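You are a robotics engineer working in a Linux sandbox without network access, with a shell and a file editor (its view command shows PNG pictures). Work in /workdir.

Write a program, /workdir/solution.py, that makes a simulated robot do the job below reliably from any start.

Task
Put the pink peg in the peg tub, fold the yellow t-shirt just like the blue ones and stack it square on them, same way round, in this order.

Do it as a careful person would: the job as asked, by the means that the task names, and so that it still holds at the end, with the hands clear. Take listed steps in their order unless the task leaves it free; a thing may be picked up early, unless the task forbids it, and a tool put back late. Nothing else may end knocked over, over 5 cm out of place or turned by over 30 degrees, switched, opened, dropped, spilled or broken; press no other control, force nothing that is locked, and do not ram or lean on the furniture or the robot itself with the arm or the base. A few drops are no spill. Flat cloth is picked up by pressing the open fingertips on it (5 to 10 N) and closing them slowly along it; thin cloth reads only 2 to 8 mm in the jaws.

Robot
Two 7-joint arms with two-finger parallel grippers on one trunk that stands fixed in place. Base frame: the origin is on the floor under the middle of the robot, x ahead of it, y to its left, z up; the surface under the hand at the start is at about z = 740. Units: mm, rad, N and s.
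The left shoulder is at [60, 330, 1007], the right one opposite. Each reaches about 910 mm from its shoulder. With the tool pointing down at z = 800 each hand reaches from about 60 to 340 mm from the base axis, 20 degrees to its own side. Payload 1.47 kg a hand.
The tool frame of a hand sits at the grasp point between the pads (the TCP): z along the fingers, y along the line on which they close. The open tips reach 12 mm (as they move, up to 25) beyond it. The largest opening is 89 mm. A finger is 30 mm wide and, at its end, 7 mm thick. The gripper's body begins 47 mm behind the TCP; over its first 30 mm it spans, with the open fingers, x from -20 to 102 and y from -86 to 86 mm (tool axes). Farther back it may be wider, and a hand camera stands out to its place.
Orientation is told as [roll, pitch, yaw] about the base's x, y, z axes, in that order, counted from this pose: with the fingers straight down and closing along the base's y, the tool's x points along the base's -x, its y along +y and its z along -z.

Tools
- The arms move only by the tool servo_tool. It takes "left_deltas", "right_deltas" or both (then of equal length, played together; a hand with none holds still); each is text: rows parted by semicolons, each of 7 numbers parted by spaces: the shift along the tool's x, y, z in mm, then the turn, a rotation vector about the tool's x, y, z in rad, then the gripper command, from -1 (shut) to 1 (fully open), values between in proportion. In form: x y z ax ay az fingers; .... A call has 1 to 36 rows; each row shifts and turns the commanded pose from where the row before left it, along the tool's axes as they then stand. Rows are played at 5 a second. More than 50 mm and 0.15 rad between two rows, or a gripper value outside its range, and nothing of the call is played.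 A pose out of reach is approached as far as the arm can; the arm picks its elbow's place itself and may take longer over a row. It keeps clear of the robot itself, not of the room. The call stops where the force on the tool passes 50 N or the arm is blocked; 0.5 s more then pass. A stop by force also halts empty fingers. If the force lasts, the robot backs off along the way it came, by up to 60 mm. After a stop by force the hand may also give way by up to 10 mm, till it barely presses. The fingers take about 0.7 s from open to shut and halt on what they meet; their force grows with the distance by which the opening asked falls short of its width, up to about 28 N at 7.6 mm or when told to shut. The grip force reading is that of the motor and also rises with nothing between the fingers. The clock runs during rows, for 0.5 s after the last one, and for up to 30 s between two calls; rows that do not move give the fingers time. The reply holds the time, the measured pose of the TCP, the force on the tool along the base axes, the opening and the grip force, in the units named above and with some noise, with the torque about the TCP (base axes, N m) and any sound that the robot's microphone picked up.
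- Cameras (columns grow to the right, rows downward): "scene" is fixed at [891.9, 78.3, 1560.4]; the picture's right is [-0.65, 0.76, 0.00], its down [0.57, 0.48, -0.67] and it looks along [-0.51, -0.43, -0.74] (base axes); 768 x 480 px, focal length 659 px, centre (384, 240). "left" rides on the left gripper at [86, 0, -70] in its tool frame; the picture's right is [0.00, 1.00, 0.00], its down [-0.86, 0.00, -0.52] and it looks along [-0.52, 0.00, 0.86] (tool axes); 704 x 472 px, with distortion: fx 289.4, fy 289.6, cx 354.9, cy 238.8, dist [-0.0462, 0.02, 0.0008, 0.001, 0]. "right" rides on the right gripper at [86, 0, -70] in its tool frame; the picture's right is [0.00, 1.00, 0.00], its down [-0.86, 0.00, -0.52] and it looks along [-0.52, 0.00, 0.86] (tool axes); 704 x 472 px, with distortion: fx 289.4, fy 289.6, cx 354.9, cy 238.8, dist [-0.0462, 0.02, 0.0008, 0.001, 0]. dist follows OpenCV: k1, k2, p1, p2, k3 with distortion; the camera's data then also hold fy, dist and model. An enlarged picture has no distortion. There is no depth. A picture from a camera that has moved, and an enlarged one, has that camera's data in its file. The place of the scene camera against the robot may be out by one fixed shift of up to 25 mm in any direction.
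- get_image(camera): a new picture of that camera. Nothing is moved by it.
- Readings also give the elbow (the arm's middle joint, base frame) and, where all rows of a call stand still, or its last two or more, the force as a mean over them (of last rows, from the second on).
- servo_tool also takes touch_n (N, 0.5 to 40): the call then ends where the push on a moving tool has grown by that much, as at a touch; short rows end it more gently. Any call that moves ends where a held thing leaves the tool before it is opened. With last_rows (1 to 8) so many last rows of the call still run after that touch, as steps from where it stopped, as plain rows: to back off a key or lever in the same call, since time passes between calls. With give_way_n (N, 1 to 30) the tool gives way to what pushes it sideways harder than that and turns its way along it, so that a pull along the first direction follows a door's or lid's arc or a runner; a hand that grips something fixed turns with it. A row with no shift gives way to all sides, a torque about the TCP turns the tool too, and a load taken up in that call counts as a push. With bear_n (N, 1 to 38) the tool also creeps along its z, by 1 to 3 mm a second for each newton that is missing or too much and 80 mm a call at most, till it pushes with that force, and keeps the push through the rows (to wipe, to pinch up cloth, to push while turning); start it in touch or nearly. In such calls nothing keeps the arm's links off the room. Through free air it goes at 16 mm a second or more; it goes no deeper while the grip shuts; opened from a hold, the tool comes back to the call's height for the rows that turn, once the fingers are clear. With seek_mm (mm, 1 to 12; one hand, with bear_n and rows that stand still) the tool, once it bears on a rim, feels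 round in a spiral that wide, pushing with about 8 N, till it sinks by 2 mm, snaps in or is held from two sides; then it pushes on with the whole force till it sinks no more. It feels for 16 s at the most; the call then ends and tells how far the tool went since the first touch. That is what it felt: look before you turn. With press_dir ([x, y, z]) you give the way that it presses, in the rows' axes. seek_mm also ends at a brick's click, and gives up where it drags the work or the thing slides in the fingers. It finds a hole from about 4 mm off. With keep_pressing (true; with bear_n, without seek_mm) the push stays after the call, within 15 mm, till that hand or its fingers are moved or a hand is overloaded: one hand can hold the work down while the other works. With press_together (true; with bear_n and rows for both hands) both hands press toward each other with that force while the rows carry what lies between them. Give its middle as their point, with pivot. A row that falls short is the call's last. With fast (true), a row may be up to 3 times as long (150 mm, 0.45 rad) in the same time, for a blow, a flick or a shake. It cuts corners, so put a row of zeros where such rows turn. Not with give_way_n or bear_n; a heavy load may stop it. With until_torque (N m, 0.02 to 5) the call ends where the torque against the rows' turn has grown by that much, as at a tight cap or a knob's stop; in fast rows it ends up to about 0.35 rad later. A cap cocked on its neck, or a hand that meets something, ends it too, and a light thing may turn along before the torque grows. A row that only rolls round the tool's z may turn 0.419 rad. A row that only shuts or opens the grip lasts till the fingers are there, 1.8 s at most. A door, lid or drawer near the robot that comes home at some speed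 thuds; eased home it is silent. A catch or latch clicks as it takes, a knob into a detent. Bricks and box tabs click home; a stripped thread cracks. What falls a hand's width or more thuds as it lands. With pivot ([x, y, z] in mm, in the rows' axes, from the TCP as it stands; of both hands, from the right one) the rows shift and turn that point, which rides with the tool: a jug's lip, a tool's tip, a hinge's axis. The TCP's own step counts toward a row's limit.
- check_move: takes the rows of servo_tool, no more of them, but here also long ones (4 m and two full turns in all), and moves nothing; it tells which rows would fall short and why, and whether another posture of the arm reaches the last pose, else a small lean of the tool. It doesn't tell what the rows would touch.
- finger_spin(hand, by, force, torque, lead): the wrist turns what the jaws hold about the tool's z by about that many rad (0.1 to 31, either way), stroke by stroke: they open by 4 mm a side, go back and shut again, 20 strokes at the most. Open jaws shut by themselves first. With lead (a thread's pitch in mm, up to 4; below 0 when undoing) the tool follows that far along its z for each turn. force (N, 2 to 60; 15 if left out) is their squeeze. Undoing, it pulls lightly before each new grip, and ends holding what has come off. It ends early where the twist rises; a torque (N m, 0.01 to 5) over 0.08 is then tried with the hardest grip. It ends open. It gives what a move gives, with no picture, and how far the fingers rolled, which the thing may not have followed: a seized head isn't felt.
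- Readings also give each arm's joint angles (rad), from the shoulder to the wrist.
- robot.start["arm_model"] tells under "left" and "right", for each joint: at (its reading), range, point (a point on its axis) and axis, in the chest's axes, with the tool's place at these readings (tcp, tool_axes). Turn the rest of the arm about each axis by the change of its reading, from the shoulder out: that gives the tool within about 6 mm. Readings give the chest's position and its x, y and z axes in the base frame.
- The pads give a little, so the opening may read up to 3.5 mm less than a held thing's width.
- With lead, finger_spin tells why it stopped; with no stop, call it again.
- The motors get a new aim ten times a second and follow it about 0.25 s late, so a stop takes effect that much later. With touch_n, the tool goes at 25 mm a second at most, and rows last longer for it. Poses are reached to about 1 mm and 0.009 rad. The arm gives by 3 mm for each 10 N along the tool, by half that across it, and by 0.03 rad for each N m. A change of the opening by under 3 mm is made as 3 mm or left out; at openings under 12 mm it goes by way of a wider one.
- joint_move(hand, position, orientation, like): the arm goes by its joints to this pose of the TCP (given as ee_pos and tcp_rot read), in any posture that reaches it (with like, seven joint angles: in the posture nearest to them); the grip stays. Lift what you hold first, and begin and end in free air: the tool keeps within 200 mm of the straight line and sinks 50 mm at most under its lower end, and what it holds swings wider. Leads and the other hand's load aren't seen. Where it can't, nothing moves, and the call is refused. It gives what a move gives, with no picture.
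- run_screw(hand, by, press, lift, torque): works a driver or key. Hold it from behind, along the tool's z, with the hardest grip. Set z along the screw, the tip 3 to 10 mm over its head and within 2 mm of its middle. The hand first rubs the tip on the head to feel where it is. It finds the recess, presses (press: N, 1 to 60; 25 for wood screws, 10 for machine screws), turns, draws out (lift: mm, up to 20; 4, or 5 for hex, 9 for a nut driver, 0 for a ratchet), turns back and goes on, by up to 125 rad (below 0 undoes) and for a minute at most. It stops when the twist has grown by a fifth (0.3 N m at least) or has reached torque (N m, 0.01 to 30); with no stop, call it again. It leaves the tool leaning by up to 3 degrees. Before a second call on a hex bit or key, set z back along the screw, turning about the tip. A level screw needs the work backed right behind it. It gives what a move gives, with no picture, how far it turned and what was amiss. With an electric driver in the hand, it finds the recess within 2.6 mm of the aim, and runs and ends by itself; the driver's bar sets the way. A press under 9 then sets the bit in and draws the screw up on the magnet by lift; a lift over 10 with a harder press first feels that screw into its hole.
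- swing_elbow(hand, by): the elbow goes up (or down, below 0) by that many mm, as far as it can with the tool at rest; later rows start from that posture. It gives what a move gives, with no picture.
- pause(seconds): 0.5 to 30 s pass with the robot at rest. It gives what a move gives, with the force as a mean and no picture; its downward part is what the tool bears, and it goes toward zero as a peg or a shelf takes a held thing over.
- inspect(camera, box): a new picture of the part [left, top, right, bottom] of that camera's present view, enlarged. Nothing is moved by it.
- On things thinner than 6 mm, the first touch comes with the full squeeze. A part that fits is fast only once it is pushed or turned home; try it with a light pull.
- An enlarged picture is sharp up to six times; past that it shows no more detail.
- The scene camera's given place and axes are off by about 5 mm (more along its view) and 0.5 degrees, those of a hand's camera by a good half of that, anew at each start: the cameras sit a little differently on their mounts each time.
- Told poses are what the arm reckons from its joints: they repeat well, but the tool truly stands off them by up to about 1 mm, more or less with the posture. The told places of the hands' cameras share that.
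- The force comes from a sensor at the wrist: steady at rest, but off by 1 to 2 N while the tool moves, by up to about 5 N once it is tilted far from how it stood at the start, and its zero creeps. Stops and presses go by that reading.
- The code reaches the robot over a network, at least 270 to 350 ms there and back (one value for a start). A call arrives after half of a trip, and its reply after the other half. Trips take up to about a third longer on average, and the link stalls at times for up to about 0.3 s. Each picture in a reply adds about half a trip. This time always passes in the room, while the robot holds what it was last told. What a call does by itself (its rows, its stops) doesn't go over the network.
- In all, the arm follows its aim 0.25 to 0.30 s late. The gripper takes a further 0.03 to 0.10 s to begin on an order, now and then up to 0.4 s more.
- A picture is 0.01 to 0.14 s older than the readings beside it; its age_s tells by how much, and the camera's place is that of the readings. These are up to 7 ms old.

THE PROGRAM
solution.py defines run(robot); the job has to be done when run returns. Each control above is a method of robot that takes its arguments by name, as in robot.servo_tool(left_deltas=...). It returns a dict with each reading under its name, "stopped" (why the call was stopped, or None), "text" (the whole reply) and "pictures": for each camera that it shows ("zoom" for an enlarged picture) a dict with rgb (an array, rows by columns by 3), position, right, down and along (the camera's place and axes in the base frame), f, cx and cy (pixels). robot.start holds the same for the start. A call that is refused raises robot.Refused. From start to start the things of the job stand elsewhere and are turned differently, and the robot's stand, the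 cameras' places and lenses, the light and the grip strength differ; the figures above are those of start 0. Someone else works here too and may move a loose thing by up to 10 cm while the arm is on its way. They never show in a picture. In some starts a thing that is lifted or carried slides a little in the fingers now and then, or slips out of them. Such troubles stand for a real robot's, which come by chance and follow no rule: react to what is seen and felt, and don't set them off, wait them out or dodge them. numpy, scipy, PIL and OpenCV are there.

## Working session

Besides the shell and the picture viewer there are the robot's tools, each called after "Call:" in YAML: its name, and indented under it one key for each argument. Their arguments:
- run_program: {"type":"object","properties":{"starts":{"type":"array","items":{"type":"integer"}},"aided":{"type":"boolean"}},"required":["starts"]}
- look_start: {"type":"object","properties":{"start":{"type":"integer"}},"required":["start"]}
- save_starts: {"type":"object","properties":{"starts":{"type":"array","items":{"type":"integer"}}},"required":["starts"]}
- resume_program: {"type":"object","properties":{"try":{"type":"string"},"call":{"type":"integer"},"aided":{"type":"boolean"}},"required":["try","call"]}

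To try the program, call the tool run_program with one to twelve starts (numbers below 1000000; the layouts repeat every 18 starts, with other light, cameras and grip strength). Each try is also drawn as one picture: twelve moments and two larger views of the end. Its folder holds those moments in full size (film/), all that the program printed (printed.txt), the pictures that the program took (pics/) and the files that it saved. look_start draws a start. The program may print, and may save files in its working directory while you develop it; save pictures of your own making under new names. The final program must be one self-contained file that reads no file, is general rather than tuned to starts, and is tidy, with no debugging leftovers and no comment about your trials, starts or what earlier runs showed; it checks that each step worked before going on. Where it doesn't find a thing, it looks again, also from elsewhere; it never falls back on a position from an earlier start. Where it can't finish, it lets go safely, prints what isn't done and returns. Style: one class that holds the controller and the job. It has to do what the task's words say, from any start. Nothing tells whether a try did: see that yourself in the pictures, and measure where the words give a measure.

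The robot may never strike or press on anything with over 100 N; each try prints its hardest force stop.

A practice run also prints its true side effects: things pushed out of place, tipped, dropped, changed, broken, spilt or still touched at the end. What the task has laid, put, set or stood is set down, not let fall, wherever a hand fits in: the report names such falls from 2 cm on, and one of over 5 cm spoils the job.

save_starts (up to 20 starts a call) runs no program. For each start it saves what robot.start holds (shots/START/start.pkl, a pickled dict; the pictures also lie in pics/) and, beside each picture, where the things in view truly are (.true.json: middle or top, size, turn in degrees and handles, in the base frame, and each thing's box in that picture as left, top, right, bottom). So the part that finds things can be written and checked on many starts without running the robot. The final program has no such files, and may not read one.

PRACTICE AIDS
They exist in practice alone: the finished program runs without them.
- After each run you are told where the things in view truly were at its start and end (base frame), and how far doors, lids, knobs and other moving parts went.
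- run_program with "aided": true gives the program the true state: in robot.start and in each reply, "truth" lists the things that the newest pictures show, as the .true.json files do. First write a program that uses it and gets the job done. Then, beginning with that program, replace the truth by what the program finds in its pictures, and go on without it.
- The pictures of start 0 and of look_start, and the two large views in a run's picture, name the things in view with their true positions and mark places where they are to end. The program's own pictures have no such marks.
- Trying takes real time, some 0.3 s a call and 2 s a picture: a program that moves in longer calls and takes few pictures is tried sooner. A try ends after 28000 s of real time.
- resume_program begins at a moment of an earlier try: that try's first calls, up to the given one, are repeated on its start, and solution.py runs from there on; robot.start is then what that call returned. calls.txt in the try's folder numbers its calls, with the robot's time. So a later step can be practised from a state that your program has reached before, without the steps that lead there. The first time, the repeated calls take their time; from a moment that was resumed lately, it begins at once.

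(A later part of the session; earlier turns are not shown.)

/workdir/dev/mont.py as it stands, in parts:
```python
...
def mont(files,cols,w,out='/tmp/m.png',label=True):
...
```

```bash
cd /workdir; for s in 58 60 61 62 63 64; do echo == $s; grep -E "VARIANT|HEM|PACKAGE|RESULT" -B0 runs/024_start$s/log.txt | cut -c1-520; grep -B2 PACKAGE runs/024_start$s/log.txt | head -1; done; python3 dev/snaps.py 024 300 raised,over,lift,down,end 58 60 61 62 63 64 2>&1 | tail -3; cat dev/snaps.py
```

```text
== 58
VARIANT wipe 0 22 inset 14 nip 14
--
  HEM [306.04203043  19.75305339] 271.35007517609114 -13.785300990785501 [576.86299407  -2.08506636] {'name': 'yellow t-shirt', 'centre': [393.0, 12.0, 814.0], 'corners': [[306.0, -58.0, 932.0], [577.0, -79.0, 751.0], [572.0, 87.0, 749.0], [305.0, 90.0, 941.0]], 'top_z': 963.0, 'own_corners': [[559.0, 25.0, 751.0], [571.0, -16.0, 753.0], [343.0, 12.0, 853.0], [354.0, 65.0, 811.0]], 'lies_open': 0.33, 'neck': [296.0, 18.0, 955.0]}
--
  PACKAGE [395.   4.] 0.01 223.91253132034456 188.01074124440746
--
RESULT u -103 116 (92)  v -54 226 (224) fill 0.65 print True {'name': 'yellow t-shirt', 'centre': [427.0, -423.0, 784.0], 'corners': [[561.0, -515.0, 798.0], [577.0, -386.0, 784.0], [302.0, -317.0, 684.0], [287.0, -375.0, 707.0]], 'top_z': 824.0, 'own_corners': [[296.0, -325.0, 681.0], [375.0, -313.0, 755.0], [432.0, -450.0, 790.0], [413.0, -393.0, 788.0]], 'lies_open': 0.3, 'neck': [555.0, -446.0, 783.0]}
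  truth [[559.0, 27.0, 749.0], [570.0, -16.0, 749.0], [520.0, 5.0, 749.0], [517.0, 84.0, 764.0]] [621.0, 2.0, 742.0] 0.27 787.0
== 60
VARIANT wipe 1 24 inset 28 nip 14
--
  HEM [360.87311306 282.2713623 ] 291.6442190078546 -16.781092977287045 [647.72898033 227.02946719] {'name': 'yellow t-shirt', 'centre': [456.0, 259.0, 804.0], 'corners': [[630.0, 153.0, 745.0], [656.0, 312.0, 743.0], [374.0, 354.0, 928.0], [329.0, 221.0, 933.0]], 'top_z': 952.0, 'own_corners': [[639.0, 250.0, 753.0], [619.0, 218.0, 759.0], [443.0, 253.0, 831.0], [408.0, 303.0, 816.0]], 'lies_open': 0.38, 'neck': [346.0, 282.0, 940.0]}
--
  PACKAGE [451. 256.] -0.1 214.62353279033465 189.27141540863963
--
RESULT u -112 180 (90)  v -54 214 (222) fill 0.62 print True {'name': 'yellow t-shirt', 'centre': [491.0, -48.0, 786.0], 'corners': [[452.0, -206.0, 746.0], [633.0, -138.0, 783.0], [488.0, 82.0, 744.0], [394.0, 113.0, 750.0]], 'top_z': 820.0, 'own_corners': [[454.0, 89.0, 751.0], [484.0, 61.0, 749.0], [458.0, -172.0, 753.0], [487.0, -6.0, 802.0]], 'lies_open': 0.37, 'neck': [610.0, -94.0, 789.0]}
  truth [[637.0, 250.0, 750.0], [614.0, 226.0, 752.0], [560.0, 232.0, 745.0], [519.0, 316.0, 756.0]] [661.0, 221.0, 742.0] 0.26 779.0
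== 61
VARIANT wipe 0 22 inset 14 nip 9
--
  HEM [364.0535999   62.82606077] 284.33034506407756 -9.247965029320483 [648.53429179  62.90302131] {'name': 'yellow t-shirt', 'centre': [457.0, 63.0, 813.0], 'corners': [[368.0, -20.0, 937.0], [643.0, -14.0, 754.0], [635.0, 147.0, 751.0], [336.0, 115.0, 937.0]], 'top_z': 955.0, 'own_corners': [[628.0, 89.0, 755.0], [617.0, 35.0, 759.0], [431.0, 36.0, 845.0], [436.0, 89.0, 825.0]], 'lies_open': 0.36, 'neck': [349.0, 59.0, 934.0]}
--
  PACKAGE [466.  66.] -0.01 230.4609286482754 196.00977194539962
--
RESULT u -89 163 (90)  v -58 206 (220) fill 0.63 print True {'name': 'yellow t-shirt', 'centre': [497.0, -251.0, 789.0], 'corners': [[602.0, -367.0, 789.0], [631.0, -231.0, 819.0], [421.0, -109.0, 745.0], [363.0, -202.0, 765.0]], 'top_z': 823.0, 'own_corners': [[458.0, -142.0, 752.0], [515.0, -164.0, 764.0], [483.0, -306.0, 792.0], [465.0, -259.0, 797.0]], 'lies_open': 0.32, 'neck': [601.0, -267.0, 783.0]}
  truth [[628.0, 90.0, 750.0], [619.0, 39.0, 753.0], [610.0, 55.0, 745.0], [539.0, 97.0, 755.0]] [683.0, 78.0, 742.0] 0.27 788.0
== 62
VARIANT wipe 1 14 inset 28 nip 9
--
  HEM [416.05655782  76.36572574] 283.59624189595235 -16.504609509139684 [698.89480699  49.87506019] {'name': 'yellow t-shirt', 'centre': [506.0, 62.0, 806.0], 'corners': [[688.0, -35.0, 752.0], [696.0, 136.0, 753.0], [419.0, 140.0, 936.0], [394.0, -10.0, 929.0]], 'top_z': 956.0, 'own_corners': [[679.0, 86.0, 752.0], [660.0, 31.0, 758.0], [440.0, 101.0, 869.0], [470.0, 93.0, 827.0]], 'lies_open': 0.38, 'neck': [395.0, 50.0, 938.0]}
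--
  PACKAGE [511.  65.] -0.11 221.8875908715271 210.73765050805895
--
RESULT u -118 172 (91)  v -29 208 (222) fill 0.69 print True {'name': 'yellow t-shirt', 'centre': [542.0, -245.0, 786.0], 'corners': [[512.0, -412.0, 746.0], [672.0, -355.0, 795.0], [568.0, -114.0, 758.0], [433.0, -177.0, 782.0]], 'top_z': 824.0, 'own_corners': [[529.0, -123.0, 752.0], [566.0, -163.0, 747.0], [519.0, -381.0, 749.0], [544.0, -202.0, 806.0]], 'lies_open': 0.36, 'neck': [661.0, -299.0, 783.0]}
  truth [[678.0, 80.0, 748.0], [662.0, 30.0, 748.0], [610.0, 36.0, 745.0], [606.0, 108.0, 759.0]] [718.0, 26.0, 744.0] 0.29 782.0
== 63
VARIANT wipe 1 14 inset 28 nip 14
--
  HEM [316.07207165 106.26997294] 277.1380071889785 -20.526661570773474 [593.78355785  96.11372853] {'name': 'yellow t-shirt', 'centre': [405.0, 96.0, 809.0], 'corners': [[587.0, 22.0, 748.0], [586.0, 174.0, 752.0], [298.0, 187.0, 936.0], [286.0, 72.0, 952.0]], 'top_z': 958.0, 'own_corners': [[568.0, 117.0, 749.0], [570.0, 53.0, 764.0], [348.0, 116.0, 835.0], [374.0, 145.0, 798.0]], 'lies_open': 0.34, 'neck': [292.0, 129.0, 945.0]}
--
  PACKAGE [410.  86.] 0.09 224.02217034879789 195.1939342138186
--
RESULT u -100 97 (90)  v -9 219 (219) fill 0.80 print True {'name': 'yellow t-shirt', 'centre': [452.0, -227.0, 802.0], 'corners': [[385.0, -315.0, 788.0], [587.0, -282.0, 796.0], [574.0, -170.0, 788.0], [369.0, -151.0, 805.0]], 'top_z': 834.0, 'own_corners': [[521.0, -210.0, 786.0], [424.0, -200.0, 782.0], [441.0, -245.0, 805.0], [405.0, -165.0, 816.0]], 'lies_open': 0.25, 'neck': [552.0, -211.0, 783.0]}
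  truth [[566.0, 119.0, 748.0], [564.0, 56.0, 753.0], [493.0, 103.0, 756.0], [445.0, 160.0, 766.0]] [618.0, 125.0, 751.0] 0.27 784.0
== 64
VARIANT wipe 1 24 inset 14 nip 14
--
  HEM [314.0000832   74.34553379] 300.0807643473903 -8.392354898165244 [614.09233462  66.37449951] {'name': 'yellow t-shirt', 'centre': [412.0, 74.0, 804.0], 'corners': [[296.0, 2.0, 941.0], [610.0, -5.0, 755.0], [600.0, 153.0, 745.0], [316.0, 146.0, 917.0]], 'top_z': 949.0, 'own_corners': [[588.0, 94.0, 750.0], [594.0, 51.0, 755.0], [356.0, 130.0, 836.0], [354.0, 52.0, 836.0]], 'lies_open': 0.37, 'neck': [300.0, 66.0, 939.0]}
--
  PACKAGE [422.  77.] -0.04 226.37550527563678 196.3310484168797
--
RESULT u -79 182 (91)  v -37 218 (221) fill 0.61 print True {'name': 'yellow t-shirt', 'centre': [511.0, -261.0, 789.0], 'corners': [[634.0, -364.0, 792.0], [680.0, -335.0, 787.0], [428.0, -124.0, 751.0], [392.0, -238.0, 789.0]], 'top_z': 833.0, 'own_corners': [[456.0, -132.0, 749.0], [494.0, -157.0, 749.0], [507.0, -285.0, 792.0], [501.0, -273.0, 801.0]], 'lies_open': 0.3, 'neck': [651.0, -292.0, 787.0]}
  truth [[588.0, 97.0, 749.0], [594.0, 53.0, 755.0], [508.0, 118.0, 764.0], [526.0, 97.0, 759.0]] [630.0, 54.0, 742.0] 0.27 782.0
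import sys,glob,cv2,numpy as np
sys.path.insert(0,'/workdir/dev'); from mont import mont
# usage: snaps.py RUN WIDTH names(comma) starts...
run,w,names=sys.argv[1],int(sys.argv[2]),sys.argv[3].split(','); fs=[]
for st in sys.argv[4:]:
    for n in names:
        g=sorted(glob.glob(f'/workdir/runs/{run}_start{st}/s*_{n}.png'))
        im=cv2.resize(cv2.imread(g[-1]),(w,w),interpolation=cv2.INTER_AREA) if g else np.zeros((w,w,3),np.uint8)
        cv2.putText(im,f'{st}:{n}',(4,14),0,.5,(255,255,255),1,cv2.LINE_AA); fs.append(im)
mont(fs,len(names)*max(1,1600//w//len(names)),w)
```

View /tmp/m.png

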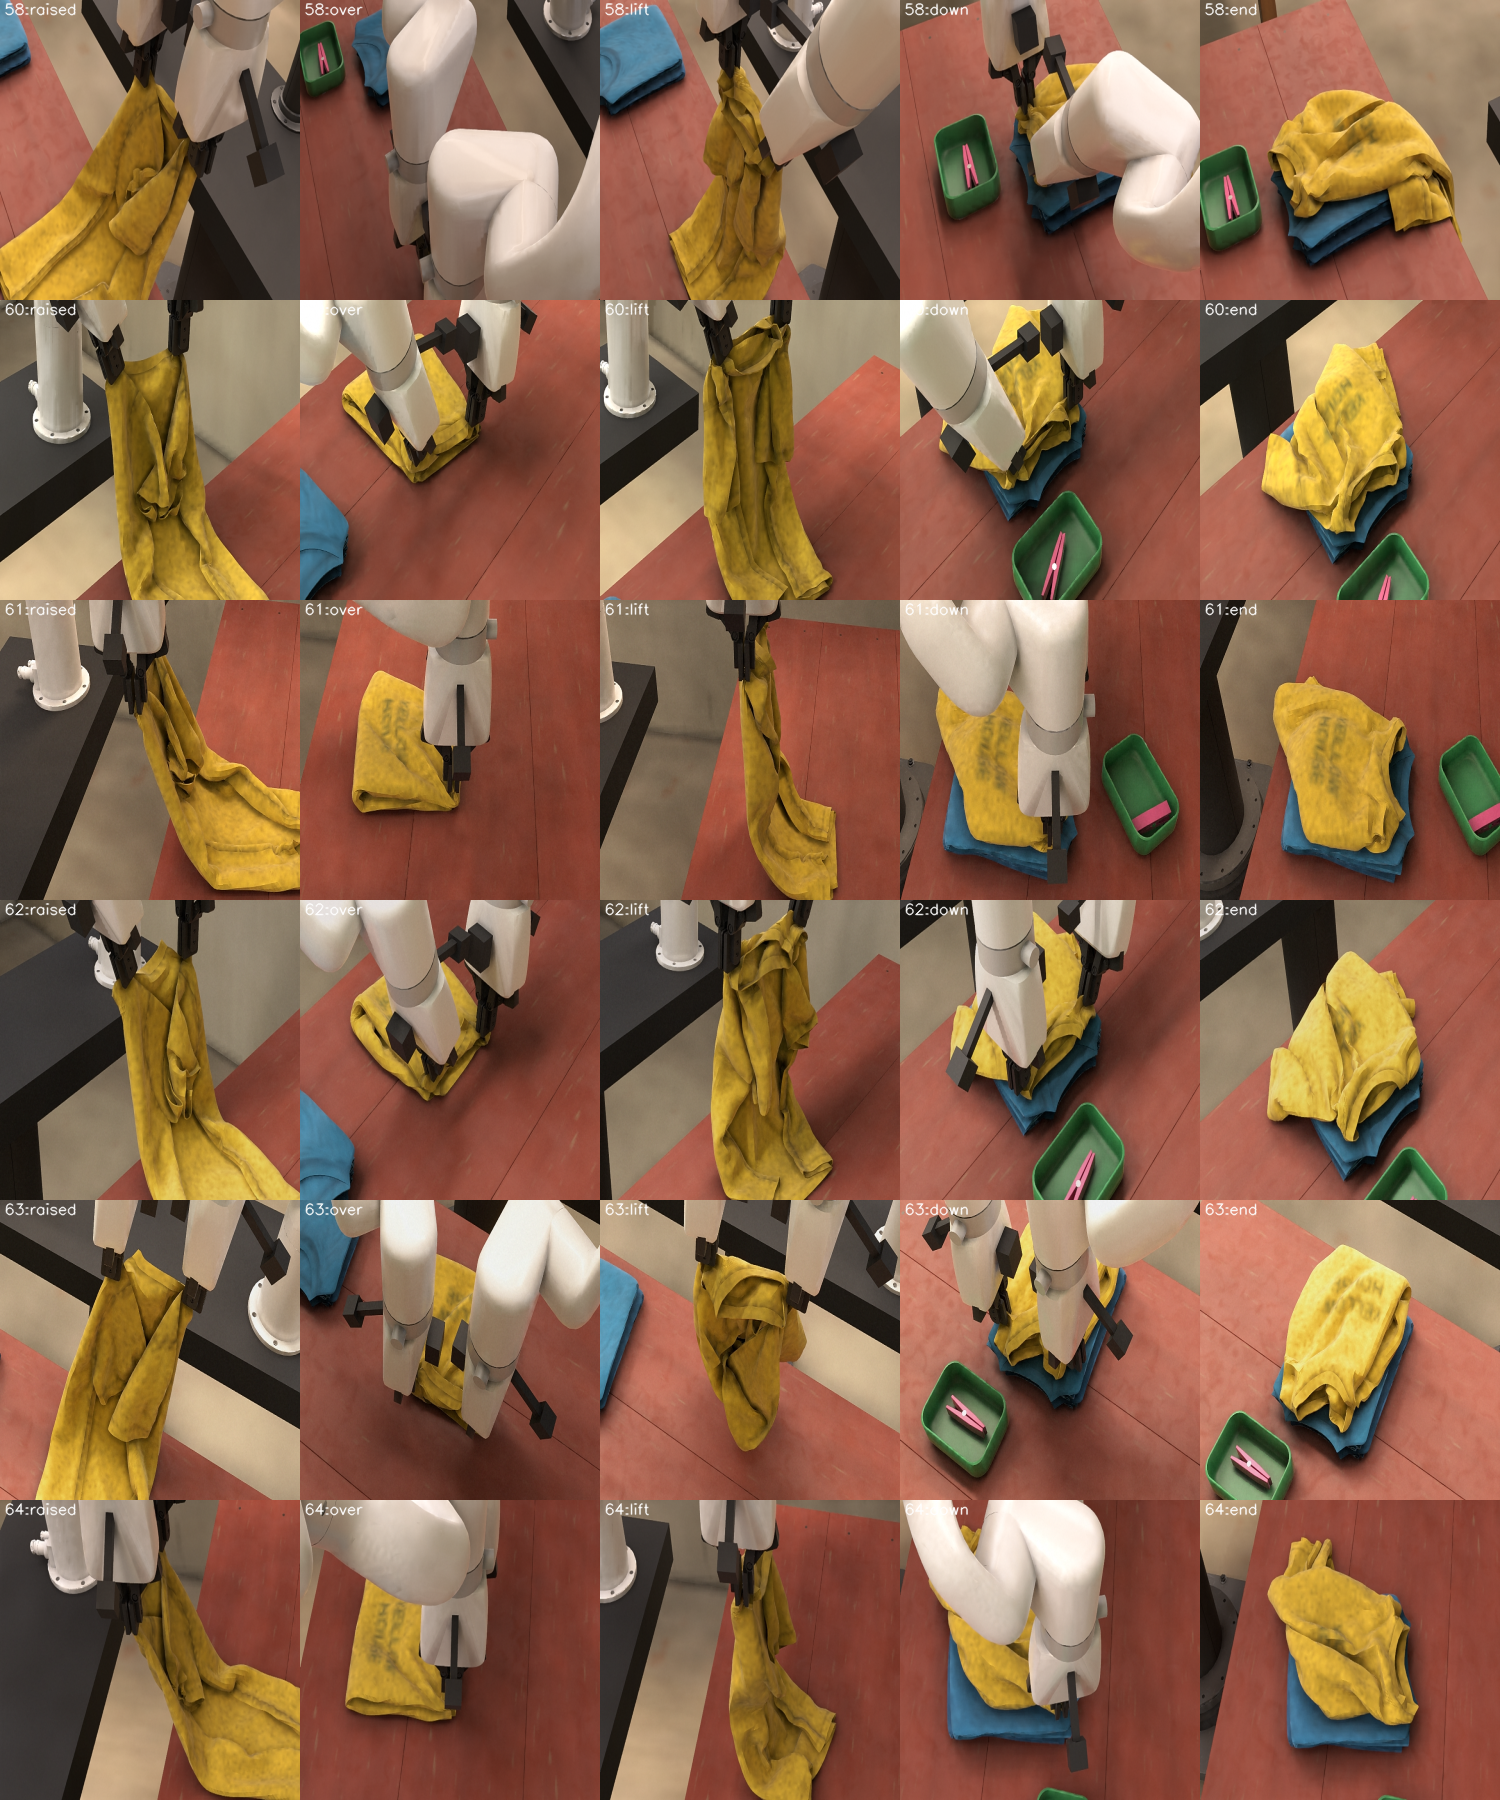

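```bash
cd /workdir; python3 - <<'E'
import cv2,glob,sys,numpy as np
sys.path.insert(0,'dev'); from mont import mont
fs=[]
for st in (58,60,61,62,63,64):
    g=sorted(glob.glob(f'runs/024_start{st}/v*_yellow.png'))
    for f in g[-3:-1]:
        im=cv2.imread(f); hsv=cv2.cvtColor(im,cv2.COLOR_BGR2HSV); m=(hsv[...,0]>15)&(hsv[...,0]<37)&(hsv[...,1]>115)
        ys,xs=np.nonzero(m); cy,cx=int(np.median(ys)),int(np.median(xs))
        p=cv2.copyMakeBorder(im,130,130,130,130,cv2.BORDER_CONSTANT)
        c=p[cy+5:cy+255,cx+60:cx+200]; fs.append(cv2.resize(c,None,fx=2,fy=2,interpolation=cv2.INTER_CUBIC))
mont(fs,6,280)
import shutil; shutil.copy('/tmp/m.png','/tmp/m2.png')
E
```

```text
(no output)
```

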